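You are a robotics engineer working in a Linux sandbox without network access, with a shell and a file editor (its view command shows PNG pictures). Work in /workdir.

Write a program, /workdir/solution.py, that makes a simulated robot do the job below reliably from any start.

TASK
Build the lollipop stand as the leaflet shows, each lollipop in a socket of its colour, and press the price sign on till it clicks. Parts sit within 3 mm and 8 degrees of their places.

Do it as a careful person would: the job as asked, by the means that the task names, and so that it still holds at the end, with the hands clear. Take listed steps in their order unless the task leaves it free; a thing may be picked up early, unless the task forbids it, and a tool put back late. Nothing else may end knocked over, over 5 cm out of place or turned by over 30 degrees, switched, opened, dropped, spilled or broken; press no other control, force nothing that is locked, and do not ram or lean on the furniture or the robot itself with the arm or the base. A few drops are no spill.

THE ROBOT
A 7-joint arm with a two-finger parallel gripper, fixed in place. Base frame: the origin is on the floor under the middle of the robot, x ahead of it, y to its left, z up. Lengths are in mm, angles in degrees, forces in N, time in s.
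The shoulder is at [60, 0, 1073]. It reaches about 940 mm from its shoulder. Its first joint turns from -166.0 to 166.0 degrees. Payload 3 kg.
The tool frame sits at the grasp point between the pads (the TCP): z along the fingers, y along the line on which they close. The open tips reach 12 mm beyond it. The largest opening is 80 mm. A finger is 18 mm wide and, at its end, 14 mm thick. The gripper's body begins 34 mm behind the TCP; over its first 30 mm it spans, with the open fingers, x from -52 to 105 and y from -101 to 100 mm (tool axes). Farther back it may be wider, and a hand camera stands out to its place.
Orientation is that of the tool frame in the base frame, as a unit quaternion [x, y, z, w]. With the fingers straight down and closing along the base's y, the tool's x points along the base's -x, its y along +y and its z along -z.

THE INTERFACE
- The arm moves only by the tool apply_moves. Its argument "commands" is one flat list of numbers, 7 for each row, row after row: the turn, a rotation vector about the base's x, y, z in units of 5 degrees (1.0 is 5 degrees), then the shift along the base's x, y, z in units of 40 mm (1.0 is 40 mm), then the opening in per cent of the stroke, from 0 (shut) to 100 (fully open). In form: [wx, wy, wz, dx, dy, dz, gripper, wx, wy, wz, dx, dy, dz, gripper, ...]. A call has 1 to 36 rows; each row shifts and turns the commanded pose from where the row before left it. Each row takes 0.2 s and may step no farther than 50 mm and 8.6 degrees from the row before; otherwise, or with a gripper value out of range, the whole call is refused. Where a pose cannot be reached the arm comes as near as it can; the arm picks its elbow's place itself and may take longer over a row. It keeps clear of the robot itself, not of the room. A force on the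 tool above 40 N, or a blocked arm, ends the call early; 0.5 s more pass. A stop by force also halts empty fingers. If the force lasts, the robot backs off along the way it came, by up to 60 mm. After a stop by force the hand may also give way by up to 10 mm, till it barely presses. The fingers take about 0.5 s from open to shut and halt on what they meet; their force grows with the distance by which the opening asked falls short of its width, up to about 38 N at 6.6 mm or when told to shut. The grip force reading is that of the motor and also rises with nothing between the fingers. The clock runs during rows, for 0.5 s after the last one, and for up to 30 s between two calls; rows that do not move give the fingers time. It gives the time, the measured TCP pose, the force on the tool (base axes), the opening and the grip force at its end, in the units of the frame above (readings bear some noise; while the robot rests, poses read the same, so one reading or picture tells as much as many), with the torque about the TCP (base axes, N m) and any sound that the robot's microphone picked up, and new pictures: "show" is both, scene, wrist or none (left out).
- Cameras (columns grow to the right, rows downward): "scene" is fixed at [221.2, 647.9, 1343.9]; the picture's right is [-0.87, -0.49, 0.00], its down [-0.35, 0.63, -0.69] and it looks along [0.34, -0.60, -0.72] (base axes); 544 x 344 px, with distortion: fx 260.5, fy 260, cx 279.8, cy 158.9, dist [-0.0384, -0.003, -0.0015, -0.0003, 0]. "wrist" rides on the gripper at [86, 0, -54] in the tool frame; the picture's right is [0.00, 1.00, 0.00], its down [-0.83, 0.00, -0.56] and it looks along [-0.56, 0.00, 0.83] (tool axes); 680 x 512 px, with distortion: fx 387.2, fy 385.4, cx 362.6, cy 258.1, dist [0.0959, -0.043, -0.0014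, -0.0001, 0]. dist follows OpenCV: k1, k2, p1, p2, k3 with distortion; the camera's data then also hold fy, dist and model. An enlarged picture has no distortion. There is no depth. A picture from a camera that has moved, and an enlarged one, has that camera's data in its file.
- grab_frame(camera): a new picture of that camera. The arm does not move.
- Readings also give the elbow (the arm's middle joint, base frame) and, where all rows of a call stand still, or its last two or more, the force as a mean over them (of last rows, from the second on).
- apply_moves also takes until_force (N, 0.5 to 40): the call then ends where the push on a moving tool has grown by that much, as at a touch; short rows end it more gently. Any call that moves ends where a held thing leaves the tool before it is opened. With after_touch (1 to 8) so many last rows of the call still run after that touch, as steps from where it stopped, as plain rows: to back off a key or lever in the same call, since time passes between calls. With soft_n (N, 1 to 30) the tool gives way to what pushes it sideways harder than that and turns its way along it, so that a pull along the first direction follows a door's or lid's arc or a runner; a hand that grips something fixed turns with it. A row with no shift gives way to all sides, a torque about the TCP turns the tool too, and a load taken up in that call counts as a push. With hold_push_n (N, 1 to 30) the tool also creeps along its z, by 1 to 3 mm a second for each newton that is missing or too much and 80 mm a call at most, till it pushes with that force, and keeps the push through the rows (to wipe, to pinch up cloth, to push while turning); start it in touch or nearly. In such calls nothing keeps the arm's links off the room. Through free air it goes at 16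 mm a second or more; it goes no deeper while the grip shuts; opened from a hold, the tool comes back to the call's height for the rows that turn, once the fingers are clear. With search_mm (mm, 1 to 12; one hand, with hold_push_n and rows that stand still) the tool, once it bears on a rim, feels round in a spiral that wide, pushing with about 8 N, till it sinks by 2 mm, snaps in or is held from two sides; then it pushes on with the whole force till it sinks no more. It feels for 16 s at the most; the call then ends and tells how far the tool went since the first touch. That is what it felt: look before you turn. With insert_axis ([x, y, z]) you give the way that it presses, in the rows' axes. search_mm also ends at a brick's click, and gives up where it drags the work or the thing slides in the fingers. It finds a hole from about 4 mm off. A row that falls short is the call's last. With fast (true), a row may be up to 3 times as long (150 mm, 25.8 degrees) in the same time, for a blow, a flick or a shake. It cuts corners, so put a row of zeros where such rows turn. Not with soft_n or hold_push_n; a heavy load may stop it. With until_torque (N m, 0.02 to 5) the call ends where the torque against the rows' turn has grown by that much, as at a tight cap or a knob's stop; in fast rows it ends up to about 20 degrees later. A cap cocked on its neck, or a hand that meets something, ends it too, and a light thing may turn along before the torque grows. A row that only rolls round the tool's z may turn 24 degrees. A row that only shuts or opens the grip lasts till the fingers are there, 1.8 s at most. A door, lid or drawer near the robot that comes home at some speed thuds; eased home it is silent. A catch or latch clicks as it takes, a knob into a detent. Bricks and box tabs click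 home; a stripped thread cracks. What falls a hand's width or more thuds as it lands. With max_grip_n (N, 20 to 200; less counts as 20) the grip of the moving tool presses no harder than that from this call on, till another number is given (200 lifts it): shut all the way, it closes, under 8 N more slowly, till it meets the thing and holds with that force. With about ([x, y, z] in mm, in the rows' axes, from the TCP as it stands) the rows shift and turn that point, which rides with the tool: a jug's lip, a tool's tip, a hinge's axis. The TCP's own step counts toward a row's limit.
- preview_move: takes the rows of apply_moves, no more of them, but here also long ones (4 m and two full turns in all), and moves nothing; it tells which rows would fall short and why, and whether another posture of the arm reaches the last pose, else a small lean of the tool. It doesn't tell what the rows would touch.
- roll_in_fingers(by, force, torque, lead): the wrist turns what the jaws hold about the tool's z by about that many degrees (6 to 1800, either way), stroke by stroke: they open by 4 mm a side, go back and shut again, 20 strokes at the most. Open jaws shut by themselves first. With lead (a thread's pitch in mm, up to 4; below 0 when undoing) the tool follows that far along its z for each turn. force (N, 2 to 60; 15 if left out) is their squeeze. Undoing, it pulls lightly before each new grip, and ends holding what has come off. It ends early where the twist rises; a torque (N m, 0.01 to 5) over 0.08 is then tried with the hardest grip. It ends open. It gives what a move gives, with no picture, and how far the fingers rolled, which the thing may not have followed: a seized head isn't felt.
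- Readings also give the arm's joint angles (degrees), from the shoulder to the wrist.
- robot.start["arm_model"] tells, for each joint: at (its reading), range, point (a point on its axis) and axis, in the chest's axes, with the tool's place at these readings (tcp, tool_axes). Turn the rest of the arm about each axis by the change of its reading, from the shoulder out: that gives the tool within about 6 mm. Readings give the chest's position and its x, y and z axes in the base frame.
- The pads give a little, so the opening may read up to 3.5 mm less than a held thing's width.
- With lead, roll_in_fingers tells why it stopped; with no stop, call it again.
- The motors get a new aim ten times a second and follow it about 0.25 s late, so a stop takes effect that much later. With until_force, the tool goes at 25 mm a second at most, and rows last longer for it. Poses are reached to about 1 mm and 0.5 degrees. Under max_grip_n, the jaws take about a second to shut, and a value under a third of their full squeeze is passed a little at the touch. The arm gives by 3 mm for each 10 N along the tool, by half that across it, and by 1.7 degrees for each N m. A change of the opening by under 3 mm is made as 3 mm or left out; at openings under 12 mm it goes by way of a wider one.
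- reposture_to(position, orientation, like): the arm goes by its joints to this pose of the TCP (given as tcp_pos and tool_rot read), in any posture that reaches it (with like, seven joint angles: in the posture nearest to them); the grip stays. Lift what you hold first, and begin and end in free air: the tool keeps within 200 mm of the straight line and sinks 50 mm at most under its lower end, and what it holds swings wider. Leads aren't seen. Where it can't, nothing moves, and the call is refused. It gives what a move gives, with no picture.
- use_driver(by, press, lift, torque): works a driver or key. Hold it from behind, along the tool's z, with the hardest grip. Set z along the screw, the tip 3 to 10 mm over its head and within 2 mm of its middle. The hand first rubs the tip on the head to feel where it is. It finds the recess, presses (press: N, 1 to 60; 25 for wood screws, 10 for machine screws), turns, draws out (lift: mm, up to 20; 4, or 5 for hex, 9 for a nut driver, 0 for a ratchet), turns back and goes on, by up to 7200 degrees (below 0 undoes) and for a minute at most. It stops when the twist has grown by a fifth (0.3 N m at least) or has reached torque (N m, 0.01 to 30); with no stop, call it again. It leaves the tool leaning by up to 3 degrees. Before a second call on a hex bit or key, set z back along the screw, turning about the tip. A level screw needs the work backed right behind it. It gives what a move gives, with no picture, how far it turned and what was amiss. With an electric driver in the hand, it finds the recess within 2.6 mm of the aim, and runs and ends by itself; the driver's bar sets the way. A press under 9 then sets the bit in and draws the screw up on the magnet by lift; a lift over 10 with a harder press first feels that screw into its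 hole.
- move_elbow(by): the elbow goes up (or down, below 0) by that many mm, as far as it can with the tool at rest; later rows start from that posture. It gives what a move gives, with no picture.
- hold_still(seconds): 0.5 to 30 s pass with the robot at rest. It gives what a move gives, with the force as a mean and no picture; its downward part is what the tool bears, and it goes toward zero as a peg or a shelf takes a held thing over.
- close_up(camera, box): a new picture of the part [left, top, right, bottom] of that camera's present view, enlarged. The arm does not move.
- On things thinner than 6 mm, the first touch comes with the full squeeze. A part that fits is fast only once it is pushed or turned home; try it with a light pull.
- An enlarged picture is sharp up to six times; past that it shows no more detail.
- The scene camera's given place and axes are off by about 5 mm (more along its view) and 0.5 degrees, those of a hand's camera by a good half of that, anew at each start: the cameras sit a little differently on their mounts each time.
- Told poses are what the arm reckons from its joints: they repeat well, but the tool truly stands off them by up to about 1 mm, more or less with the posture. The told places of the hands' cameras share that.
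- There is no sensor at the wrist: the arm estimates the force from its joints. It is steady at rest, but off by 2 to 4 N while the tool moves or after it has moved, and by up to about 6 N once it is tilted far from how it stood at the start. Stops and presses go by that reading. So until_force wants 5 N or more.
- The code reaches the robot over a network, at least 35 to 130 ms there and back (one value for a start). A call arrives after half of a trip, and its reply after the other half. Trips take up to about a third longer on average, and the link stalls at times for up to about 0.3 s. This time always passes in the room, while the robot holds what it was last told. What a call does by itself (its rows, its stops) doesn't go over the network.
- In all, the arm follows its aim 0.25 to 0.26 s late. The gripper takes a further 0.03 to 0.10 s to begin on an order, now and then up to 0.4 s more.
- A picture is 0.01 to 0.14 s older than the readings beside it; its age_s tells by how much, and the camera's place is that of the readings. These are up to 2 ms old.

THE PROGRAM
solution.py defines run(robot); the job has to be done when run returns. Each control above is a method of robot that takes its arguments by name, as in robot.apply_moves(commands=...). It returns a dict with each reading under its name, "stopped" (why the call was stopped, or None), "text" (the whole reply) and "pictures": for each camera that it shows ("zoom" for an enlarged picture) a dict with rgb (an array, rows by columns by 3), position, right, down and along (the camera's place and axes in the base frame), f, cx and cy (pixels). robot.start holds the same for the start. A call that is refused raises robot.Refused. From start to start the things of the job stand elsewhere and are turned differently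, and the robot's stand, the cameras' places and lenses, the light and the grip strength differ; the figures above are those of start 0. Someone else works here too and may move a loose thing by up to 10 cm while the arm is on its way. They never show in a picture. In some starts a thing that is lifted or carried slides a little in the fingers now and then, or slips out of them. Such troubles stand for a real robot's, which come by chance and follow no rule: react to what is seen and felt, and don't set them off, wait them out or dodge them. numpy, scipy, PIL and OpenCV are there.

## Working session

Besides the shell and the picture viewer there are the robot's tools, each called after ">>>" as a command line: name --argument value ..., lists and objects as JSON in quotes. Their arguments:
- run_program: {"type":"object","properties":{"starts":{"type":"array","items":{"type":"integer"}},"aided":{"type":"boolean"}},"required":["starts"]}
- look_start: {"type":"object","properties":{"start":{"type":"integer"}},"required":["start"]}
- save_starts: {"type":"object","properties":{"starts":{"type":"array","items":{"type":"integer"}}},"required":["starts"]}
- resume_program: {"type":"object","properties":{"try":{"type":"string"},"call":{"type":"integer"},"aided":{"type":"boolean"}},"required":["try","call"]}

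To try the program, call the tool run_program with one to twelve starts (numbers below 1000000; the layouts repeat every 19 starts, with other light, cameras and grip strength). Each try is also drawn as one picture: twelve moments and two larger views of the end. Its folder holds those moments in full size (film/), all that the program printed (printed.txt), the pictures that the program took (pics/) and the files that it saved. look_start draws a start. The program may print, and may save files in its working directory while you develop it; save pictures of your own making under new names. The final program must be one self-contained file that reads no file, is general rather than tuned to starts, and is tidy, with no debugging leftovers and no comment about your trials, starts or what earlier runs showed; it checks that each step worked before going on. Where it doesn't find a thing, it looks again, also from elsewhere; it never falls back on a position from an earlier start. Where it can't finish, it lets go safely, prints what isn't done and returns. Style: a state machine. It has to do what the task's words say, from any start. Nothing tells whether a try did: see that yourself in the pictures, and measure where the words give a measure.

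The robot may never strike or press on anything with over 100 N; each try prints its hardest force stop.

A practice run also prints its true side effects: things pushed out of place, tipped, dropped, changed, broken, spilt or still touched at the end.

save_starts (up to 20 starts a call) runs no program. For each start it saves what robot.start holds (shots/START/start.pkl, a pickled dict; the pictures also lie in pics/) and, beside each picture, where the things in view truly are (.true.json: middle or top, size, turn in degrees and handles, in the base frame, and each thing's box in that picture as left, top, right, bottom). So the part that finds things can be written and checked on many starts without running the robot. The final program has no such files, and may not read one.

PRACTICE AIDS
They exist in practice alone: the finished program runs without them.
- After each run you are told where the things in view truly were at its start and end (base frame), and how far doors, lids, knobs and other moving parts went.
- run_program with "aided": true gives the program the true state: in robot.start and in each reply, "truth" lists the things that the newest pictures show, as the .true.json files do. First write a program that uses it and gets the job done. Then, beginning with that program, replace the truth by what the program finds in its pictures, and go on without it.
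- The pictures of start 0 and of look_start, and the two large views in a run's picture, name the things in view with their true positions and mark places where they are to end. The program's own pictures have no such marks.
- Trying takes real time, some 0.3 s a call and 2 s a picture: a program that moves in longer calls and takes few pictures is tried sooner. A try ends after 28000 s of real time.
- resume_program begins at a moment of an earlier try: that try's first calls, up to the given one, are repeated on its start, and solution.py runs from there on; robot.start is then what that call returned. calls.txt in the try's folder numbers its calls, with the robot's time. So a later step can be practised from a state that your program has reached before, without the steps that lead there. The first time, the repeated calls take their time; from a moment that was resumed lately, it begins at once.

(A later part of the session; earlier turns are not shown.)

```bash
cd /workdir && ./build.sh && cat build.sh && wc -l src/*.py && cat src/10_geometry.py src/20_shapes.py
```

```text
#!/bin/sh
cd /workdir && cat src/[0-9]*.py > built.py && cat built.py debug.py > solution.py
   78 src/10_geometry.py
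  164 src/20_shapes.py
  211 src/30_vision.py
  161 src/40_kinds.py
  313 src/45_scene.py
  365 src/50_plan.py
   87 src/55_arm.py
  404 src/60_job.py
 1783 total
"""Builds the lollipop stand: wheels, lollipops, spacer and price sign on the foot's pole.

Lengths are in mm and angles in degrees. A pose is a 4x4 matrix, in the base frame unless
its name or comment says otherwise. Things are found by fitting the edges of their shapes
to pictures of the wrist camera; `Job` at the end of the file is the state machine.
"""
import copy
import itertools
from collections import Counter, namedtuple
from dataclasses import dataclass
from enum import Enum
from functools import lru_cache, partial

import cv2
import numpy as np
from numpy.linalg import inv, norm
from scipy.ndimage import gaussian_filter1d
from scipy.spatial import ConvexHull, cKDTree
from scipy.spatial.transform import Rotation

# ---------------------------------------------------------------------------- geometry

UP = np.array([0.0, 0.0, 1.0])


def unit(vectors):
    return vectors / (norm(vectors, axis=-1, keepdims=True) + 1e-12)


def frame(rotation, position):
    pose = np.eye(4)
    pose[:3, :3], pose[:3, 3] = rotation, position
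    return pose


def shift(x=0.0, y=0.0, z=0.0):
    return frame(np.eye(3), (x, y, z))


def turn(axis, angle):
    return frame(Rotation.from_euler(axis, angle, degrees=True).as_matrix(), 0)


def twist(six):
    """The pose given by a shift (first three) and a rotation vector (last three)."""
    return frame(Rotation.from_rotvec(np.radians(six[3:])).as_matrix(), six[:3])


def apply(pose, points):
    return np.asarray(points, float) @ pose[:3, :3].T + pose[:3, 3]


def heading(vectors):
    return np.degrees(np.arctan2(vectors[..., 1], vectors[..., 0]))


def level(angle):
    """The level unit vector with that heading."""
    return turn("z", angle)[:3, 0]


def wrap(angle, period=360.0):
    return (angle + period / 2) % period - period / 2


def lean(pose):
    """The angle between a pose's z axis and the vertical."""
    return np.degrees(np.arccos(np.clip(pose[2, 2], -1, 1)))


def distance(a, b):
    return norm(a[:3, 3] - b[:3, 3])


def rotation_between(a, b):
    """The rotation vector, in base axes, that turns pose a into pose b."""
    return Rotation.from_matrix(b[:3, :3] @ a[:3, :3].T).as_rotvec(degrees=True)


# ---------------------------------------------------------------------------- shapes

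# Hue, tolerance of the hue, least and greatest saturation.
COLOURS = {
    "red": (-3, 16, 0.42, 2.0),
    "green": (125, 36, 0.27, 2.0),
    "yellow": (49, 14, 0.52, 2.0),
    "blue": (219, 13, 0.44, 2.0),
    "orange": (21, 9, 0.62, 2.0),
    "wood": (30, 9, 0.20, 0.70),
    "warm wood": (29, 8, 0.34, 0.70),
    "white": (0, 200, -1.0, 0.30),
}
ANY = "any"  # A piece whose edges are sought by contrast alone.
BULK = "bulk"  # A piece that hides and blocks, but whose edges aren't sought.


def box(x, y, z):
    return np.array(list(itertools.product(x, y, z)), float)


def lathe(profile, sides=24):
    """Corners of the body that a list of (radius, height) sweeps round z."""
    angles = (np.arange(sides) + 0.5) * 2 * np.pi / sides
    return np.array([(r * np.cos(a), r * np.sin(a), z) for r, z in profile for a in angles])


def square(profile):
    """Corners of the square column with a list of (half width, height)."""
    return lathe([(half * np.sqrt(2), z) for half, z in profile], 4)


class Shape:
    """A rigid thing made of convex pieces, each given as (corners, colour)."""

    def __init__(self, pieces):
        self.pieces = pieces
        self.hulls = []
        samples = []
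        for index, (corners, colour) in enumerate(pieces):
            hull = ConvexHull(corners)
            middle = corners.mean(0)
            planes = np.unique(hull.equations.round(5), axis=0)
            self.hulls.append((planes, middle, norm(corners - middle, axis=1).max()))
            code = list(COLOURS).index(colour) if colour in COLOURS else -1 - (colour == BULK)
            samples += [np.r_[row, index, code] for row in self._edge_samples(hull)]
        samples = np.array(samples)
        self.points, self.tangents, self.face_a, self.face_b = np.split(samples[:, :12], 4, 1)
        self.spacing = samples[:, 12]
        self.piece, self.colour = samples[:, 13:].astype(int).T
        self.rank = np.arange(len(samples)) * 0.618034 % 1
        self.middle = (self.points.min(0) + self.points.max(0)) / 2
        self.radius = norm(self.points - self.middle, axis=1).max()
        self.cloud = self.points[np.unique(self.points // 7, axis=0, return_index=True)[1]]

    @staticmethod
    def _edge_samples(hull):
        """Points about 1 mm apart on a hull's edges, with direction, faces and spacing."""
        normals = hull.equations[:, :3]
        for face, neighbours in enumerate(hull.neighbors):
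            for opposite, other in enumerate(neighbours):
                if other > face and normals[face] @ normals[other] < 0.9995:
                    a, b = hull.points[np.delete(hull.simplices[face], opposite)]
                    length = norm(b - a)
                    count = int(np.ceil(length))
                    rest = np.r_[(b - a) / length, normals[face], normals[other], length / count]
                    for i in range(count):
                        yield np.r_[a + (b - a) * (i + 0.5) / count, rest]

    def edges_seen_from(self, eye):
        """Indices of the samples on outlines and creases, and the colour inside each."""
        sight = eye - self.points
        front_a = (self.face_a * sight).sum(1) > 0
        front_b = (self.face_b * sight).sum(1) > 0
        outline = front_a != front_b
        crease = front_a & front_b & ((self.face_a * self.face_b).sum(1) < 0.9)
        chosen = np.flatnonzero((outline | crease) & (self.colour > -2))
        return chosen, np.where(outline[chosen], self.colour[chosen], -1)

    def hides(self, points, eye, margin, owners=None):
        """Which points the shape, grown by the margin, hides from the eye (own frame)."""
        hidden = np.zeros(len(points), bool)
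        sight = eye - points
        rays = unit(sight)
        for index, (planes, middle, radius) in enumerate(self.hulls):
            near = ~hidden & (norm(np.cross(rays, middle - eye), axis=1) < radius + margin)
            if owners is not None:
                near &= owners != index
            if not near.any():
                continue
            room = margin - planes[:, 3] - points[near] @ planes[:, :3].T
            pace = sight[near] @ planes[:, :3].T + 1e-9
            enters = np.where(pace < 0, room / pace, 0).max(1)
            leaves = np.where(pace > 0, room / pace, 1).min(1)
            hidden[near] = np.maximum(enters, 0) < np.minimum(leaves, 1)
        return hidden


POLE_TOP = 205.0
LARGE_SEAT = 21.5  # Heights of the parts' undersides on the stand, above the table.
SPACER_SEAT = LARGE_SEAT + 35
SMALL_SEAT = SPACER_SEAT + 45
SIGN_SEAT = 186.0
SIGN_HEIGHT = 86.2
SOCKET_FLOOR, SOCKET_TOP = 5.0, 25.0  # Above a wheel's underside.
BALL_RADIUS = 12.5
STICK = 75.5  # From a lollipop's tip to the middle of its ball, which is its origin.
BALL_IN_BLOCK = 81.5
BLOCK_TOP = 24.0
HOLES = list(itertools.product((-51.5, 0, 51.5), (-87, -29, 29, 87)))
LARGE_SOCKETS = [(colour, turn("z", 45 * i) @ shift(72))
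                 for i, colour in enumerate(["red", "green"] * 4)]
SMALL_SOCKETS = [("yellow", turn("z", 90 * i) @ shift(38)) for i in range(4)]
SIGN_LYING = shift(-15, 0, 21.9) @ turn("z", 90) @ turn("x", 103.2)  # Plate towards +x.


def foot_shape(pole):
    disc = lathe([(62, 0), (62, 10), (58, 12), (40, 16), (10, LARGE_SEAT)], 48)
    return Shape([(disc, "blue"), (square([(7, 20), (7, POLE_TOP - 4), (4.8, POLE_TOP)]), pole)])


def wheel_shape(radius, sockets):
    socket = lathe([(7.5, SOCKET_FLOOR), (6.5, SOCKET_TOP)])
    return Shape([(lathe([(radius, 0), (radius, 5)], 32), BULK), (square([(14, 5), (14, 35)]), ANY)]
                 + [(apply(place, socket), colour) for colour, place in sockets])


def lollipop_shape(top, rest):
    """`top` and `rest` tell how the edges of the ball's upper half and all others are sought."""
    arc = np.linspace(0.21, 1.45, 9)
    dome = lathe(zip(BALL_RADIUS * np.cos(arc), BALL_RADIUS * np.sin(arc)))
    return Shape([
        (dome, top),
        (dome * [1, 1, -1], rest),
        (lathe([(13, -2.6), (13, 2.6)]), BULK),  # The wrapper's band and frill.
        (lathe([(3, -11), (7.5, -24)], 12), BULK),
        (lathe([(2, -24), (2, 1.2 - STICK), (1, -STICK)], 16), rest),
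    ])


def tip_shape():
    """The rounded end of a lollipop's stick, in the lollipop's frame."""
    arc = np.linspace(0, 1.2, 4)
    end = [(2, 7 - STICK), *zip(2 * np.cos(arc), 2 - 2 * np.sin(arc) - STICK)]
    return Shape([(lathe(end, 16), "white"), (lathe([(2.3, 6 - STICK), (2.3, 9 - STICK)]), BULK)])


def sign_shape():
    """Origin under the cap, z up the sign, x along its plate."""
    return Shape([(square([(16, 0), (16, 28), (12, 31.7)]), "orange"),
                  (box((-44.9, 44.9), (-2.4, 2.4), (31.7, SIGN_HEIGHT)), ANY)])


@lru_cache(maxsize=64)
def fingers(width):
    """Both fingers at an opening, in the tool frame."""
    across, along = (-8.8, 8.8), (-5.73, 9.39)
    beam = np.vstack([box(across, (7.8, 14.25), along[:1]), box((-10.5, 10.5), (22, 36), (-36,))])
    finger = [(box(across, (0, 9.43), along), ANY), (box(across, (9.43, 14.25), along), ANY),
              (beam, BULK)]
    return Shape([((corners + [0, width / 2, 0]) * [1, side, 1], colour)
                  for corners, colour in finger for side in (1, -1)])
```

```bash
cd /workdir && cat src/30_vision.py src/40_kinds.py
```

```text
# ---------------------------------------------------------------------------- vision

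Fit = namedtuple("Fit", "pose score seen")  # score: share of the seen edges that matched
NO_FIT = Fit(None, 0.0, 0)
# One row per edge sample: where it is, the direction in which the picture measures it, the
# noise of that, the length of a step along it, and the result of View.edges_along.
Evidence = namedtuple("Evidence", "points across noise step places quality")
STEPS = np.arange(-24, 25)
TRIALS = np.vstack([np.zeros(6), np.random.default_rng(0).normal(size=(2000, 6))])


def camera_pose(picture):
    axes = np.column_stack([picture["right"], picture["down"], picture["along"]])
    return frame(Rotation.from_matrix(axes).as_matrix(), picture["position"])


NOMINAL_MOUNT = twist(np.array([86.55, 0.37, -54.5, -26.78, -26.78, 87.09]))


def colour_shares(rgb):
    """How much each pixel is of each of the COLOURS, from 0 to 1."""
    hsv = cv2.cvtColor(rgb / 255, cv2.COLOR_RGB2HSV)
    hue, saturation, value = hsv[..., :1], hsv[..., 1:2], hsv[..., 2:]
    middle, tolerance, least, most = np.float32(list(COLOURS.values())).T
    inside = np.minimum((tolerance - np.abs(wrap(hue - middle))) / 4,
                        np.minimum(saturation - least, most - saturation) / 0.12)
    return np.clip(np.minimum(inside, (value - 0.05) / 0.04) + 0.5, 0, 1)


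class View:
    """A picture of the wrist camera, with the camera's pose and what hides its sight."""

    def __init__(self, picture, pose, blockers=()):
        self.rgb = np.float32(picture["rgb"])
        self.pose = pose
        self.blockers = list(blockers)
        self.focal = np.array([picture["f"], picture.get("fy", picture["f"])])
        self.centre = np.array([picture["cx"], picture["cy"]])
        self.distortion = np.array(picture.get("dist", np.zeros(5)), float)
        self.size = np.array(self.rgb.shape[1::-1])

    def project(self, points):
        """Pixels of points, and the pixels per mm there."""
        local = apply(inv(self.pose), np.atleast_2d(points))
        depth = np.maximum(local[:, 2], 1)
        x, y = np.clip(local[:, :2].T / depth, -1.3, 1.3)
        k1, k2, p1, p2, k3 = self.distortion
        r2 = x * x + y * y
        radial = 1 + r2 * (k1 + r2 * (k2 + r2 * k3))
        bent = np.column_stack([x * radial + 2 * p1 * x * y + p2 * (r2 + 2 * x * x),
                                y * radial + 2 * p2 * x * y + p1 * (r2 + 2 * y * y)])
        return bent * self.focal + self.centre, self.focal[0] / depth

    def shows(self, pixels, border=4):
        return ((pixels > border) & (pixels < self.size - 1 - border)).all(1)

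    def box_round(self, point, zoom):
        """The box of pixels for an enlarged picture of a point."""
        half = self.size / zoom / 2
        middle = np.clip(self.project(point)[0][0], half, self.size - half)
        return (*middle - half, *middle + half)

    def rays(self, pixels):
        bent = (np.reshape(pixels, (-1, 1, 2)) - self.centre) / self.focal
        flat = cv2.undistortPoints(bent, np.eye(3), self.distortion)[:, 0]
        return np.column_stack([flat, np.ones(len(flat))]) @ self.pose[:3, :3].T

    def at_height(self, pixels, height):
        rays = self.rays(pixels)
        drop = (self.pose[2, 3] - height) / np.maximum(-rays[:, 2:], 1e-3)
        return self.pose[:3, 3] + rays * drop

    def hidden(self, points, blockers=()):
        hidden = np.zeros(len(points), bool)
        for shape, pose in self.blockers + list(blockers):
            own = inv(pose)
            eye, local = apply(own, self.pose[:3, 3]), apply(own, points)
            miss = norm(np.cross(unit(local - eye), shape.middle - eye), axis=1)
            near = np.flatnonzero(~hidden & (miss < shape.radius + 1))
            if len(near):
                hidden[near] = shape.hides(local[near], eye, 0.8)
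        return hidden

    def patches(self, colour):
        """The outlines of the picture's patches of a colour, in pixels."""
        if not hasattr(self, "shares"):
            self.shares = colour_shares(cv2.GaussianBlur(self.rgb, (0, 0), 0.7))
        mask = np.uint8(self.shares[..., list(COLOURS).index(colour)] > 0.5)
        outlines = cv2.findContours(mask, cv2.RETR_EXTERNAL, cv2.CHAIN_APPROX_SIMPLE)[0]
        return [np.float64(cv2.convexHull(o)[:, 0]) for o in outlines if cv2.contourArea(o) > 8]

    def spots(self, colour, height, least, most):
        """Middles, at a height, of the patches whose width in mm lies within the limits."""
        found = []
        for outline in self.patches(colour):
            moments = cv2.moments(np.float32(outline))
            pixel = np.array([moments["m10"], moments["m01"]]) / moments["m00"]
            point = self.at_height(pixel, height)[0]
            width = (2 * np.sqrt(moments["m00"] / np.pi) + 1) / self.project(point)[1][0]
            if least < width < most:
                found.append(point)
        return np.reshape(found, (-1, 3))

    def visible_edges(self, shape, pose, blockers):
        """The shape's edge samples that the picture should show, about 3 pixels apart."""
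        eye = apply(inv(pose), self.pose[:3, 3])
        chosen, colours = shape.edges_seen_from(eye)
        points = apply(pose, shape.points[chosen])
        pixels, scale = self.project(points)
        slant = norm(np.cross(unit(shape.points[chosen] - eye), shape.tangents[chosen]), axis=1)
        keep = self.shows(pixels) & (shape.rank[chosen] < shape.spacing[chosen] * scale * slant / 3)
        keep[keep] = ~shape.hides(shape.points[chosen[keep]], eye, -0.1, shape.piece[chosen[keep]])
        if blockers is not None:
            keep[keep] = ~self.hidden(points[keep], blockers)
        return chosen[keep], colours[keep]

    def edges_along(self, pixels, normals, colours, step):
        """For each step along each normal: the exact place of an edge there, in steps,
        and its quality from 0 (no edge, or not of that colour) to 1."""
        line = pixels[:, None] + step * STEPS[:, None] * normals[:, None]
        aside = normals[:, None, ::-1] * [1.2, -1.2]
        profile = sum(cv2.remap(self.rgb, np.float32(line + k * aside), None, cv2.INTER_LINEAR,
                                borderMode=cv2.BORDER_REPLICATE) for k in (-2, -1, 0, 1, 2)) / 5
        blur = max(0.7, 1 / step)
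        change = norm(gaussian_filter1d(profile, blur, axis=1, order=1), axis=2) * blur * 2.5
        contrast = change / (gaussian_filter1d(profile.mean(2), 3, axis=1) + 20)
        before, after = np.roll(change, 1, 1), np.roll(change, -1, 1)
        side = int(np.ceil(2.5 / step))
        peak = (change >= before) & (change > after) & (np.abs(STEPS) <= STEPS[-1] - side)
        grain = np.clip(2.5 * np.median(contrast), 0.015, 0.06)
        quality = peak * (0.7 * contrast ** 2 / (contrast ** 2 + grain ** 2)
                          + 0.3 * np.minimum(contrast / 0.15, 1))
        tinted = np.flatnonzero(colours >= 0)
        if len(tinted):
            share = colour_shares(profile[tinted])[np.arange(len(tinted)), :, colours[tinted]]
            border = np.roll(share, side, 1) - np.roll(share, -side, 1)
            quality[tinted] *= np.clip(1.5 * border, 0.25, 1)
        return STEPS + peak * (before - after) / (2 * (before - 2 * change + after) - 1e-9), quality

    def compare(self, shape, pose, edges, reach):
        """The picture's edges up to about twice `reach` mm to either side of the shape's."""
        chosen, colours = edges
        points = apply(pose, shape.points[chosen])
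        tangents = shape.tangents[chosen] @ pose[:3, :3].T
        outward = (shape.face_a[chosen] + shape.face_b[chosen]) @ pose[:3, :3].T
        across = unit(np.cross(points - self.pose[:3, 3], tangents))
        across *= np.where((across * outward).sum(1) < 0, -1, 1)[:, None]
        pixels = self.project(points)[0]
        normals = unit(self.project(points + 0.1 * tangents)[0] - pixels)[:, ::-1] * [1, -1]
        scale = ((self.project(points + 0.1 * across)[0] - pixels) * normals).sum(1) * 10
        normals, scale = normals * np.sign(scale)[:, None], np.abs(scale) + 1e-6
        step = max(0.5, reach * scale.mean() / 10)
        places, quality = self.edges_along(pixels, normals, colours, step)
        return Evidence(points, across, np.hypot(0.2, 1 / scale), step / scale, places, quality)


def vote(evidence, slopes, trials):
    """The trial offset that lays the most edge samples on edges of the picture."""
    smeared = np.max([np.roll(evidence.quality, k, 1) * (1 - 0.05 * k * k) for k in range(-3, 4)], 0)
    columns = np.clip(np.rint(trials @ (slopes.T / evidence.step)), STEPS[0], STEPS[-1]) - STEPS[0]
    support = smeared[np.arange(len(slopes)), columns.astype(int)].mean(1)
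    return trials[np.argmax(support - 0.002 * np.square(TRIALS).sum(1))]


def nearest_edges(evidence, reach):
    """Each sample's gap in mm to its likeliest edge, and that edge's quality."""
    gaps = evidence.places * evidence.step[:, None]
    width = np.maximum(reach, 1.5 * evidence.noise)[:, None]
    best = np.argmax(evidence.quality * np.exp(-0.5 * (gaps / width) ** 2), 1)
    rows = np.arange(len(best))
    return gaps[rows, best], evidence.quality[rows, best]


def align(shape, guess, views, spread, blockers=(), pivot=None):
    """Fits a shape to the views: coarsely by votes, then finely by least squares.

    `spread` is how far the guess may be off along and about the axes of the pivot, which
    by default are the base's axes at the shape's origin.
    """
    pivot = shift(*guess[:3, 3]) if pivot is None else pivot
    spread = np.array(spread, float)
    lever = shape.radius + norm(apply(guess, shape.middle) - pivot[:3, 3])
    widest = np.hypot(spread[:3].max(), 0.7 * lever * np.radians(spread[3:].max()))
    pose, offset = guess, np.zeros(6)
    for stage, share in enumerate((1, 0.45, 0.25, 0.15, 0.1, 0.05, 0, 0)):
        reach = max(share * widest, 0.3)
        if stage in (0, 1, 2, 5):
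            seen = [(view, view.visible_edges(shape, pose, blockers)) for view in views]
            seen = [(view, edges) for view, edges in seen if len(edges[0]) > 5]
        if not seen:
            return NO_FIT
        found = zip(*(view.compare(shape, pose, edges, reach) for view, edges in seen))
        evidence = Evidence(*map(np.concatenate, found))
        arms = np.cross(evidence.points - apply(pivot, offset[:3]), evidence.across)
        slopes = np.hstack([evidence.across @ pivot[:3, :3], np.radians(arms @ pivot[:3, :3])])
        if stage < 2:
            offset += vote(evidence, slopes, TRIALS * spread * share)
        else:
            gaps, quality = nearest_edges(evidence, reach)
            noise = evidence.noise
            weights = quality / noise ** 2 / (1 + (gaps / np.maximum(reach, noise)) ** 2) ** 2
            offset += np.linalg.solve(np.diag(spread ** -2) + slopes.T * weights @ slopes,
                                      slopes.T @ (weights * gaps) - offset / spread ** 2)
        pose = pivot @ twist(offset) @ inv(pivot) @ guess
    return Fit(pose, np.mean(quality * np.exp(-0.5 * (gaps / noise) ** 2)), len(gaps))


def best_of(fits):
    return max(fits, key=lambda fit: fit.score, default=NO_FIT)


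# ---------------------------------------------------------------------------- the kit

def hand(direction, tilt):
    """Fingers down, then tilted towards a heading; the camera is on the side behind."""
    return turn("z", direction) @ turn("y", 180 - tilt)


def foot_guesses(view, table):
    return [shift(x, y, table) for x, y, _ in view.spots("blue", table + 12, 100, 150)]


def block_guesses(view, table):
    guesses = []
    for outline in view.patches("wood") + view.patches("warm wood"):
        corners = view.at_height(outline, table + BLOCK_TOP)[:, :2]
        (x, y), (width, length), angle = cv2.minAreaRect(np.float32(corners))
        if 110 < min(width, length) < 190 and 170 < max(width, length) < 270:
            guesses.append(shift(x, y, table) @ turn("z", angle + 90 * (width > length)))
    return guesses


def wheel_guesses(sockets, view, height):
    """Poses that put two neighbouring sockets on spots, and most of the others too."""
    spots = {colour: view.spots(colour, height + 17, 8, 28)[:, :2] for colour, _ in sockets}
    (first, first_place), (second, second_place) = sockets[:2]
    side = (second_place - first_place)[:2, 3]
    rated = []
    for a, b in itertools.product(spots[first], spots[second]):
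        if abs(norm(b - a) - norm(side)) < 9:
            pose = shift(*a, height) @ turn("z", heading(b - a) - heading(side)) @ inv(first_place)
            misses = [norm(spots[c] - (pose @ place)[:2, 3], axis=1).min() for c, place in sockets]
            rated.append((np.minimum(misses, 20).mean(), pose))
    return [pose for miss, pose in sorted(rated, key=lambda r: r[0])[:3] if miss < 14]


def spacer_guesses(view, table):
    spots = view.spots("blue", table + 20, 24, 66)
    standing = [turn("z", yaw) for yaw in (0, 30, 60)]
    lying = [turn("z", yaw) @ shift(-22.5, 0, 14) @ turn("y", 90) for yaw in range(0, 180, 30)]
    return [shift(x, y, table) @ rest for x, y, _ in spots for rest in standing + lying]


def sign_guesses(view, table):
    return [shift(x, y, table) @ turn("z", yaw) @ SIGN_LYING
            for x, y, _ in view.spots("orange", table + 20, 22, 62) for yaw in range(0, 360, 24)]


def lying_lollipop_guesses(colour, view, height):
    return [shift(x, y, height + 13) @ turn("z", yaw) @ turn("y", 81.5)
            for x, y, _ in view.spots(colour, height + 13, 14, 38) for yaw in range(0, 360, 20)]


def wheel_grasps(sockets, tilts, skews):
    """By a socket, with the fingers pointing at the hub."""
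    return [place @ shift(z=22.5) @ hand(180 + skew, tilt)
            for _, place in sockets for tilt in tilts for skew in skews]


def top_grasps(height, tilts, step, back=0):
    return [shift(z=height) @ hand(direction, tilt) @ shift(z=-back)
            for tilt in tilts for direction in range(0, 360, step)]


def sign_grasps(tilts, out, rolls=(0,)):
    """By the sides of the cap, from either face; unrolled, the camera is away from the plate."""
    return [turn("z", face) @ shift(0, out, 18) @ hand(-90, tilt) @ turn("z", roll)
            for face in (0, 180) for tilt in tilts for roll in rolls]


@dataclass(eq=False)
class Kind:
    """What things of one kind look like, and how they are handled."""

    name: str
    shape: Shape
    outline: Shape  # Only the edges that can be told from afar.
    guesses: object  # Gives the poses worth trying, for a view and a support's height.
    width: int = 0  # Of the fingers on it,
    opening: int = 0  # and beside it.
    grasps: list = None  # Tool poses in its frame, in tiers of falling preference: to mount it,
    lifts: list = None  # and to move it about on the table.
    turns: list = None  # The turns that leave it the same.
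    flavour: str = None  # A lollipop's colour.


QUARTERS = [turn("z", angle) for angle in range(0, 360, 90)]


def wheel_kind(name, radius, sockets, tilts):
    shape = wheel_shape(radius, sockets)
    grasps = [wheel_grasps(sockets, tilts, (0,)), wheel_grasps(sockets, tilts, (-25, 25))]
    return Kind(name, shape, shape, partial(wheel_guesses, sockets), 14, 34, grasps, grasps, QUARTERS)


def lollipop_kind(colour):
    grasps = [top_grasps(0, tilts, 15) for tilts in ((0,), (12,), (-12, 24))]
    grasps.append(top_grasps(0, (36, 46, 56), 15, back=8))
    lifts = [top_grasps(0, (-82, -62, 62, 82), 15, back=4)]
    return Kind(colour + " lollipop", lollipop_shape(ANY, ANY), lollipop_shape(colour, BULK),
                partial(lying_lollipop_guesses, colour), 25, 36, grasps, lifts,
                [turn("z", angle) for angle in range(0, 360, 15)], colour)


def spacer_kind():
    shape = Shape([(square([(14, 0), (14, 45)]), "blue")])
    tiers = [(46, (0,)), (44, (-15, 15)), (42, (-30, 30)), (40, (-42, 42)), (38, (-55, 55))]
    grasps = [top_grasps(height, tilts, 90) for height, tilts in tiers]
    lifts = grasps + [top_grasps(22, (-90, -70, 70, 90), 90, back=6)]
    return Kind("spacer", shape, shape, spacer_guesses, 28, 46, grasps, lifts, QUARTERS)


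def sign_kind():
    shape = sign_shape()
    grasps = [sign_grasps((72,), 5), sign_grasps((62,), 4) + sign_grasps((80,), 9)]
    lifts = [sign_grasps(tilts, 6, (0, 180)) for tilts in ((103,), (88, 118), (73, 133))]
    return Kind("price sign", shape, shape, sign_guesses, 32, 50, grasps, lifts, QUARTERS)


def block_kind():
    shape = Shape([(box((-72, 72), (-108, 108), (0, BLOCK_TOP)), "wood")])
    return Kind("block", shape, shape, block_guesses)


FOOT = Kind("foot", foot_shape(ANY), foot_shape(BULK), foot_guesses, 14, 36,
            lifts=[top_grasps(POLE_TOP - 18, (tilt,), 90) for tilt in (0, 12, 24)])
BLOCK = block_kind()
LARGE_WHEEL = wheel_kind("large wheel", 82, LARGE_SOCKETS, (12, 22, 30))
SMALL_WHEEL = wheel_kind("small wheel", 48, SMALL_SOCKETS, (33,))
SPACER = spacer_kind()
SIGN = sign_kind()
LOLLIPOPS = {colour: lollipop_kind(colour) for colour in ("red", "green", "yellow")}
TIP = tip_shape()
KINDS = [FOOT, BLOCK, *LOLLIPOPS.values(), LARGE_WHEEL, SMALL_WHEEL, SPACER, SIGN]


class Slot:
    """A part's place on its host. The part goes in by `depth`; `slide` is the most of that
    which it is left to go by itself because the hand can't follow."""

    def __init__(self, kind, host, seat, depth, slide=0):
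        self.kind, self.host, self.seat, self.depth, self.slide = kind, host, seat, depth, slide


def on_pole(kind, height, slide=0):
    return [Slot(kind, FOOT, shift(z=height), POLE_TOP - height, slide)]


def in_sockets(wheel, sockets):
    return [Slot(LOLLIPOPS[colour], wheel, place @ shift(z=SOCKET_FLOOR + STICK),
                 SOCKET_TOP - SOCKET_FLOOR) for colour, place in sockets]


LEAFLET = [
    on_pole(LARGE_WHEEL, LARGE_SEAT),
    in_sockets(LARGE_WHEEL, LARGE_SOCKETS),
    on_pole(SPACER, SPACER_SEAT, slide=90),
    on_pole(SMALL_WHEEL, SMALL_SEAT),
    in_sockets(SMALL_WHEEL, SMALL_SOCKETS),
    on_pole(SIGN, SIGN_SEAT, slide=12),
]
```

```bash
cd /workdir && cat src/45_scene.py src/55_arm.py
```

```text
# ---------------------------------------------------------------------------- the scene

FOUND = 0.55  # The least score of a fit that is believed,
THERE = 0.42  # and of one that confirms a thing where it was expected.
SHOULDER = np.array([60.0, 0.0, 0.0])  # On the floor under the shoulder.


def flat(slide, spin):
    """The spread of a thing that may have slid and spun on its support."""
    return (slide, slide, 0.7, 0.2, 0.2, spin)


def bearing(point):
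    return heading(point - SHOULDER)


def span(points):
    return norm((points - SHOULDER)[..., :2], axis=-1)


class Thing:
    def __init__(self, kind, pose):
        self.kind, self.pose = kind, pose
        self.slot = None  # The slot of the stand that it fills.
        self.moves = 0  # How often it was moved about on the table.

    @property
    def middle(self):
        return apply(self.pose, self.kind.shape.middle)

    @property
    def cloud(self):
        return apply(self.pose, self.kind.shape.cloud)


def triangulate(first, second):
    """The places of the corner features that two views share."""
    sift = cv2.SIFT_create(3000, contrastThreshold=0.012)
    (keys_a, marks_a), (keys_b, marks_b) = (
        sift.detectAndCompute(np.uint8(view.rgb.mean(2)), None) for view in (first, second))
    pairs = cv2.BFMatcher().knnMatch(marks_a, marks_b, 2) if min(len(keys_a), len(keys_b)) > 2 else []
    matches = [best for best, next_best in pairs if best.distance < 0.85 * next_best.distance]
    if not matches:
        return np.zeros((0, 3))
    rays_a = unit(first.rays([keys_a[match.queryIdx].pt for match in matches]))
    rays_b = unit(second.rays([keys_b[match.trainIdx].pt for match in matches]))
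    baseline = (second.pose - first.pose)[:3, 3]
    normals = np.cross(rays_a, rays_b)
    ranges = (np.cross(baseline, rays_b) * normals).sum(1) / (np.square(normals).sum(1) + 1e-12)
    sound = (np.abs(unit(normals) @ baseline) < 3) & (ranges > 200)
    return (first.pose[:3, 3] + ranges[:, None] * rays_a)[sound]


def board_through(points, table):
    """A grid of points over the steep board that most of the points lie on, if there is one."""
    if len(points) < 40:
        return None
    triples = points[np.random.default_rng(0).integers(len(points), size=(500, 3))]
    normals = unit(np.cross(triples[:, 1] - triples[:, 0], triples[:, 2] - triples[:, 0]))
    steep = norm(normals[:, :2], axis=1) > 0.7
    on_plane = (np.abs((points - triples[:, :1]) @ normals[..., None])[..., 0] < 4) & steep[:, None]
    points = points[on_plane[on_plane.sum(1).argmax()]]
    if len(points) < 40:
        return None
    middle = points.mean(0)
    normal = np.linalg.svd(points - middle, full_matrices=False)[2][2]
    across = unit(np.cross(UP, normal))
    slope = unit(UP - normal * normal[2])
    sideways = np.sort((points - middle) @ across)
    sideways = max(np.split(sideways, np.flatnonzero(np.diff(sideways) > 90) + 1), key=len)
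    columns = np.arange(sideways[0] - 45, sideways[-1] + 45, 12)
    rows = np.arange(table - middle[2], points[:, 2].max() + 30 - middle[2], 10) / slope[2]
    return (middle + columns[:, None, None] * across + rows[:, None] * slope).reshape(-1, 3)


class Scene:
    """What is known of the table and the things on it."""

    def __init__(self):
        self.table = None
        self.things = []
        self.clutter = np.zeros((0, 3))  # Points on the leaflet and on whatever else stands near.
        self.stand_in_doubt = True
        self.last_loss = None  # Where the thing that was lost last had been.
        self.ground = None  # The sides of a polygon that is known to lie on the table.

    def one(self, kind):
        return next((thing for thing in self.things if thing.kind is kind), None)

    def loose(self, kind):
        return [thing for thing in self.things if thing.kind is kind and not thing.slot]

    def stand(self):
        return [thing for thing in self.things if thing.kind is FOOT or thing.slot]

    def seat(self, slot):
        return self.one(slot.host).pose @ slot.seat

    def open_slots(self):
        """The unfilled slots of the leaflet's first unfinished step."""
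        filled = [thing.slot for thing in self.things]
        steps = ([slot for slot in step if slot not in filled] for step in LEAFLET)
        return next(filter(None, steps), [])

    def twin(self):
        twin = copy.copy(self)
        twin.things = [copy.copy(thing) for thing in self.things]
        return twin

    def foresee(self, kind):
        """A copy of the scene as it will be when it is a kind's turn."""
        future = self.twin()
        while (slot := future.open_slots()[0]).kind is not kind:
            if not future.loose(slot.kind):
                future.things.append(Thing(slot.kind, None))
            thing = future.loose(slot.kind)[0]
            thing.slot, thing.pose = slot, future.seat(slot)
        return future

    def move(self, thing, pose):
        """Gives a thing a new pose; what it bears goes along."""
        motion = pose @ inv(thing.pose)
        riders = [t for t in self.things if t.slot and t.slot.host is thing.kind]
        if thing.kind is BLOCK:
            riders = [t for kind in LOLLIPOPS.values() for t in self.loose(kind) if lean(t.pose) < 20]
        for rider in riders:
            self.move(rider, motion @ rider.pose)
        thing.pose = pose

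    def blockers(self, *apart):
        return [(thing.kind.shape, thing.pose) for thing in self.things if thing not in apart]

    def obstacles(self, *apart):
        return np.vstack([self.clutter] + [t.cloud for t in self.things if t not in apart])

    def measure_table(self, views):
        """The table's height, from the one at which the views agree on the foot's disc."""
        fits = [align(FOOT.outline, shift(x, y, height), views, (8, 8, 14, 0.1, 0.1, 0.1))
                for height in range(500, 1000, 25) for view in views
                for x, y, _ in view.spots("blue", height + 12, 118, 132)]
        fit = best_of([fit for fit in fits if fit.seen > 80])
        if fit.score > FOUND:
            self.table = fit.pose[2, 3]

    def search(self, kind, views, height, apart=()):
        """The best fit of a kind of thing that rests at a height anywhere in the views."""
        shape = kind.shape if kind.flavour else kind.outline
        blockers = self.blockers(*apart)
        fits = []
        for view in views:
            for guess in kind.guesses(view, height):
                if span(guess[:3, 3]) < 1100:
                    fits.append(align(shape, guess, [view], flat(5, 10), blockers))
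        likeliest = sorted((f for f in fits if f.seen > 25), key=lambda fit: -fit.score)[:6]
        return best_of([align(shape, fit.pose, views, flat(2, 3), blockers) for fit in likeliest])

    def missing(self):
        """The kinds of which fewer are known than the job needs."""
        needed = [FOOT, BLOCK] + [slot.kind for step in LEAFLET for slot in step]
        count = Counter(needed) - Counter(thing.kind for thing in self.things)
        return [kind for kind in KINDS if count[kind]]

    def lose(self, thing):
        self.things.remove(thing)
        self.last_loss = np.append(thing.middle[:2], self.table)

    def add(self, kind, pose):
        self.things.append(Thing(kind, pose))
        self.clutter = self.clutter[cKDTree(self.things[-1].cloud).query(self.clutter)[0] > 15]

    def find(self, kind, views):
        """Adds what the views show of a missing kind; tells whether one is known now."""
        if kind.flavour:
            self.find_in_block(kind, views)
        if kind in self.missing():
            fit = self.search(kind, views, self.table)
            if fit.score > FOUND and all(distance(fit.pose, t.pose) > 15 for t in self.things):
                self.add(kind, fit.pose)
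        return self.one(kind) is not None

    def find_in_block(self, kind, views):
        block = self.one(BLOCK)
        for view in views if block else []:
            for x, y, _ in view.spots(kind.flavour, self.table + BALL_IN_BLOCK + 3, 13, 38):
                guess = shift(x, y, self.table + BALL_IN_BLOCK)
                in_block = (np.abs((inv(block.pose) @ guess)[:2, 3]) < (68, 104)).all()
                if in_block and all(distance(guess, thing.pose) > 20 for thing in self.things):
                    fit = align(kind.outline, guess, views, flat(4, 0.1), self.blockers())
                    if fit.score > FOUND:
                        self.add(kind, fit.pose)

    def free_hole(self, lollipop):
        """A slot for a lollipop in the block's empty hole that has the most room."""
        slots = [Slot(lollipop.kind, BLOCK, shift(x, y, BALL_IN_BLOCK), 18) for x, y in HOLES]
        points = self.obstacles(lollipop, self.one(BLOCK))
        return max(slots, key=lambda slot: norm(points - self.seat(slot)[:3, 3], axis=1).min())

    def anchor(self):
        """The part by which the stand is followed."""
        wheel = self.one(LARGE_WHEEL)
        return wheel if wheel and wheel.slot else self.one(FOOT)

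    def relocate(self, thing, pose):
        """Takes a new pose from a picture. A stand or block that was moved moves as a whole."""
        motion = pose @ inv(thing.pose)
        if distance(thing.pose, pose) < 6 and norm(rotation_between(thing.pose, pose)) < 5:
            thing.pose = pose
        elif thing is self.anchor():
            self.move(self.one(FOOT), motion @ self.one(FOOT).pose)
        else:
            self.move(thing, pose)

    def fit(self, thing, views, spread, shape=None):
        shape = shape or (thing.kind.outline if lean(thing.pose) < 20 else thing.kind.shape)
        return align(shape, thing.pose, views, spread, self.blockers(thing))

    def refit(self, thing, views, spread, shape=None):
        """Fits a thing anew near its known pose; tells whether it is there."""
        fit = self.fit(thing, views, spread, shape)
        if fit.score > THERE and fit.seen > 15:
            self.relocate(thing, fit.pose)
        return fit.score > THERE and fit.seen > 15

    def find_again(self, thing, views):
        """Looks all over the views for a thing that was moved."""
        apart = self.stand() if thing is self.anchor() else [thing]
        fit = self.search(thing.kind, views, self.table + LARGE_SEAT * bool(thing.slot), apart=apart)
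        if fit.score > FOUND:
            self.relocate(thing, fit.pose)
        return fit.score > FOUND

    def refresh(self, view, *apart):
        """Brings what a view shows up to date; tells whether all was about where it had been."""
        calm = True
        for thing in sorted(self.things, key=lambda t: t.kind is not BLOCK):
            if thing in apart or thing in self.stand() and thing is not self.anchor():
                continue
            middle, before = thing.middle[None], thing.pose
            if not view.shows(view.project(middle)[0], 20)[0] or norm(middle - view.pose[:3, 3]) > 560:
                continue
            fit = self.fit(thing, [view], flat(3.5, 2.5))
            if fit.seen < 0.45 * len(view.visible_edges(thing.kind.outline, thing.pose, None)[0]) or fit.seen < 16:
                continue
            if fit.score > THERE:
                self.relocate(thing, fit.pose)
            elif thing is self.anchor():
                self.stand_in_doubt, calm = True, False
            elif thing.kind.flavour or not self.find_again(thing, [view]):
                self.lose(thing)
                calm = False
            calm &= distance(before, thing.pose) < 10 and norm(rotation_between(before, thing.pose)) < 8
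        return calm

    def settle_stand(self, views):
        """Takes the table's height and the pole's turn from close views of the bare foot."""
        foot = self.one(FOOT)
        if self.anchor() is foot:
            disc = align(FOOT.outline, foot.pose, views[::2], (3, 3, 4, 0.02, 0.02, 0.02), self.blockers(foot))
            if disc.score < FOUND:
                return False
            place = shift(*disc.pose[:3, 3])
            pole = best_of(align(FOOT.shape, place @ turn("z", yaw), views[1::2], (1.5, 1.5, 1, 0.05, 0.05, 8))
                           for yaw in range(0, 90, 10))
            if pole.score < 0.5:
                return False
            pose = align(FOOT.shape, place @ turn("z", heading(pole.pose[:, 0])), views,
                         (1, 1, 1, 0.02, 0.02, 1), self.blockers(foot)).pose
            for thing in self.things:
                thing.pose = shift(z=pose[2, 3] - self.table) @ thing.pose
            foot.pose, self.table = pose, pose[2, 3]
        self.stand_in_doubt = False
        return True

    def seated(self, thing, views):
        """Whether the views show a part in its slot."""
        fit = self.fit(thing, views, (1.5, 1.5, 2, 0.2, 0.2, 2))
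        if fit.score < THERE or fit.seen < 15 or distance(fit.pose, self.seat(thing.slot)) > 7:
            return False
        thing.pose = fit.pose
        return True

    def find_clutter(self, pairs):
        """Maps the leaflet and other things that rise from the table; tells whether the
        leaflet was among them."""
        points = np.vstack([triangulate(*pair) for pair in pairs])
        points = points[np.abs(points[:, 2] - self.table - 215) < 200]
        points = points[cKDTree(self.obstacles()).query(points)[0] > 30]
        near = norm(points[:, :2] - self.one(FOOT).pose[:2, 3], axis=1) < 650
        board = board_through(points[near], self.table)
        if board is None:
            return False
        crowded = cKDTree(points).query_ball_point(points, 30, return_length=True) > 4
        self.clutter = np.vstack([board, points[crowded]])
        return True

    def mark_ground(self):
        """The table reaches at least as far as the things on it."""
        points = self.obstacles()
        self.ground = ConvexHull(points[points[:, 2] < self.table + 8, :2]).equations

    def inset(self, points):
        """How far points lie inside the known part of the table."""
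        return -(points[:, :2] @ self.ground[:, :2].T + self.ground[:, 2]).max(1)

    def grid(self, inset):
        """Points on the known part of the table, that far inside it."""
        points = np.mgrid[-900:1000:12, -900:900:12, 0:1].reshape(3, -1).T + self.table * UP
        return points[self.inset(points) > inset]

    def gaps(self, points, *apart):
        """The points' distances from the nearest thing, as seen from above."""
        return cKDTree(self.obstacles(*apart)[:, :2]).query(points[..., :2])[0]


# ---------------------------------------------------------------------------- the arm

class Setback(Exception):
    """A step didn't work. The job goes on from a new look and a new plan."""


class Impasse(Exception):
    """The job can't be finished."""


class Arm:
    """The robot's controls, in poses and mm, and what its hand holds."""

    def __init__(self, robot):
        self.robot = robot
        self.kinematics = Kinematics(robot.start)
        self.mount = NOMINAL_MOUNT  # The camera's pose in the tool frame.
        self.opening = 80.0
        self.held, self.grip = None, None  # A thing, and its pose in the tool frame.
        self.clicks = 0
        self.note(robot.start, None)

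    def note(self, reply, aim):
        self.pose = frame(Rotation.from_quat(reply["tool_rot"]).as_matrix(), reply["tcp_pos"])
        self.joints = np.array(reply["joint angles"])
        self.width = reply["gripper_width"]
        self.stopped = reply["stopped"]
        self.clicks += "snap" in (reply.get("heard") or "")
        give = 0.35 * norm(reply["ft_force"])
        arrived = aim is not None and not self.stopped and distance(aim, self.pose) < 4 + give
        self.aim = aim if arrived else self.pose
        if self.held:
            self.held.pose = self.pose @ self.grip
        if self.has_lost_hold():
            raise Setback(f"the {self.held.kind.name} slipped out of the fingers")
        return arrived

    def has_lost_hold(self):
        return self.held is not None and self.width < self.held.kind.width - 7

    def follow(self, poses, **options):
        """Goes through poses, one row each; tells whether the tool reached the last."""
        rows = [(*rotation_between(a, b) / 5, *(b - a)[:3, 3] / 40, self.opening / 0.8)
                for a, b in zip([self.aim] + poses, poses)]
        return self.note(self.robot.apply_moves(commands=np.ravel(rows).tolist(), **options), poses[-1])

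    def move(self, goal, step=40, **options):
        """Goes straight to a pose."""
        rows = max(distance(self.aim, goal) / step, norm(rotation_between(self.aim, goal)) / 5)
        if not self.follow(between(self.aim, goal, min(int(rows), 34) + 2)[1:], **options):
            raise Setback(f"the hand fell short of its aim ({self.stopped})")

    def lower(self, goal, heights, force):
        """Comes down through heights above a pose till it meets something; gives its height then."""
        self.follow([shift(z=height) @ goal for height in heights], until_force=force)
        return (self.pose - goal)[2, 3]

    def jump(self, goal):
        """Goes to a pose by the joints."""
        like = self.kinematics.inverse(goal[None])[0][0]
        reply = self.robot.reposture_to(position=goal[:3, 3].tolist(), like=like.tolist(),
                                        orientation=Rotation.from_matrix(goal[:3, :3]).as_quat().tolist())
        if not self.note(reply, goal):
            raise Setback(f"the arm fell short of its aim ({self.stopped})")

    def open(self, opening):
        self.held, self.opening = None, opening
        self.follow([self.aim] * 2)

    def take(self, thing):
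        self.open(0)
        if abs(self.width - thing.kind.width) > 4:
            raise Setback(f"the fingers missed the {thing.kind.name}")
        self.held, self.grip = thing, inv(self.pose) @ thing.pose

    def look(self, box=None):
        """A view from the wrist, enlarged if a box of pixels is given."""
        if box is None:
            picture = self.robot.grab_frame(camera="wrist")["pictures"]["wrist"]
        else:
            picture = self.robot.close_up(camera="wrist", box=[int(b) for b in box])["pictures"]["zoom"]
        self.pose = camera_pose(picture) @ inv(NOMINAL_MOUNT)
        if self.held:
            self.held.pose = self.pose @ self.grip
        return View(picture, self.pose @ self.mount, [(fingers(round(self.width)), self.pose)])
```

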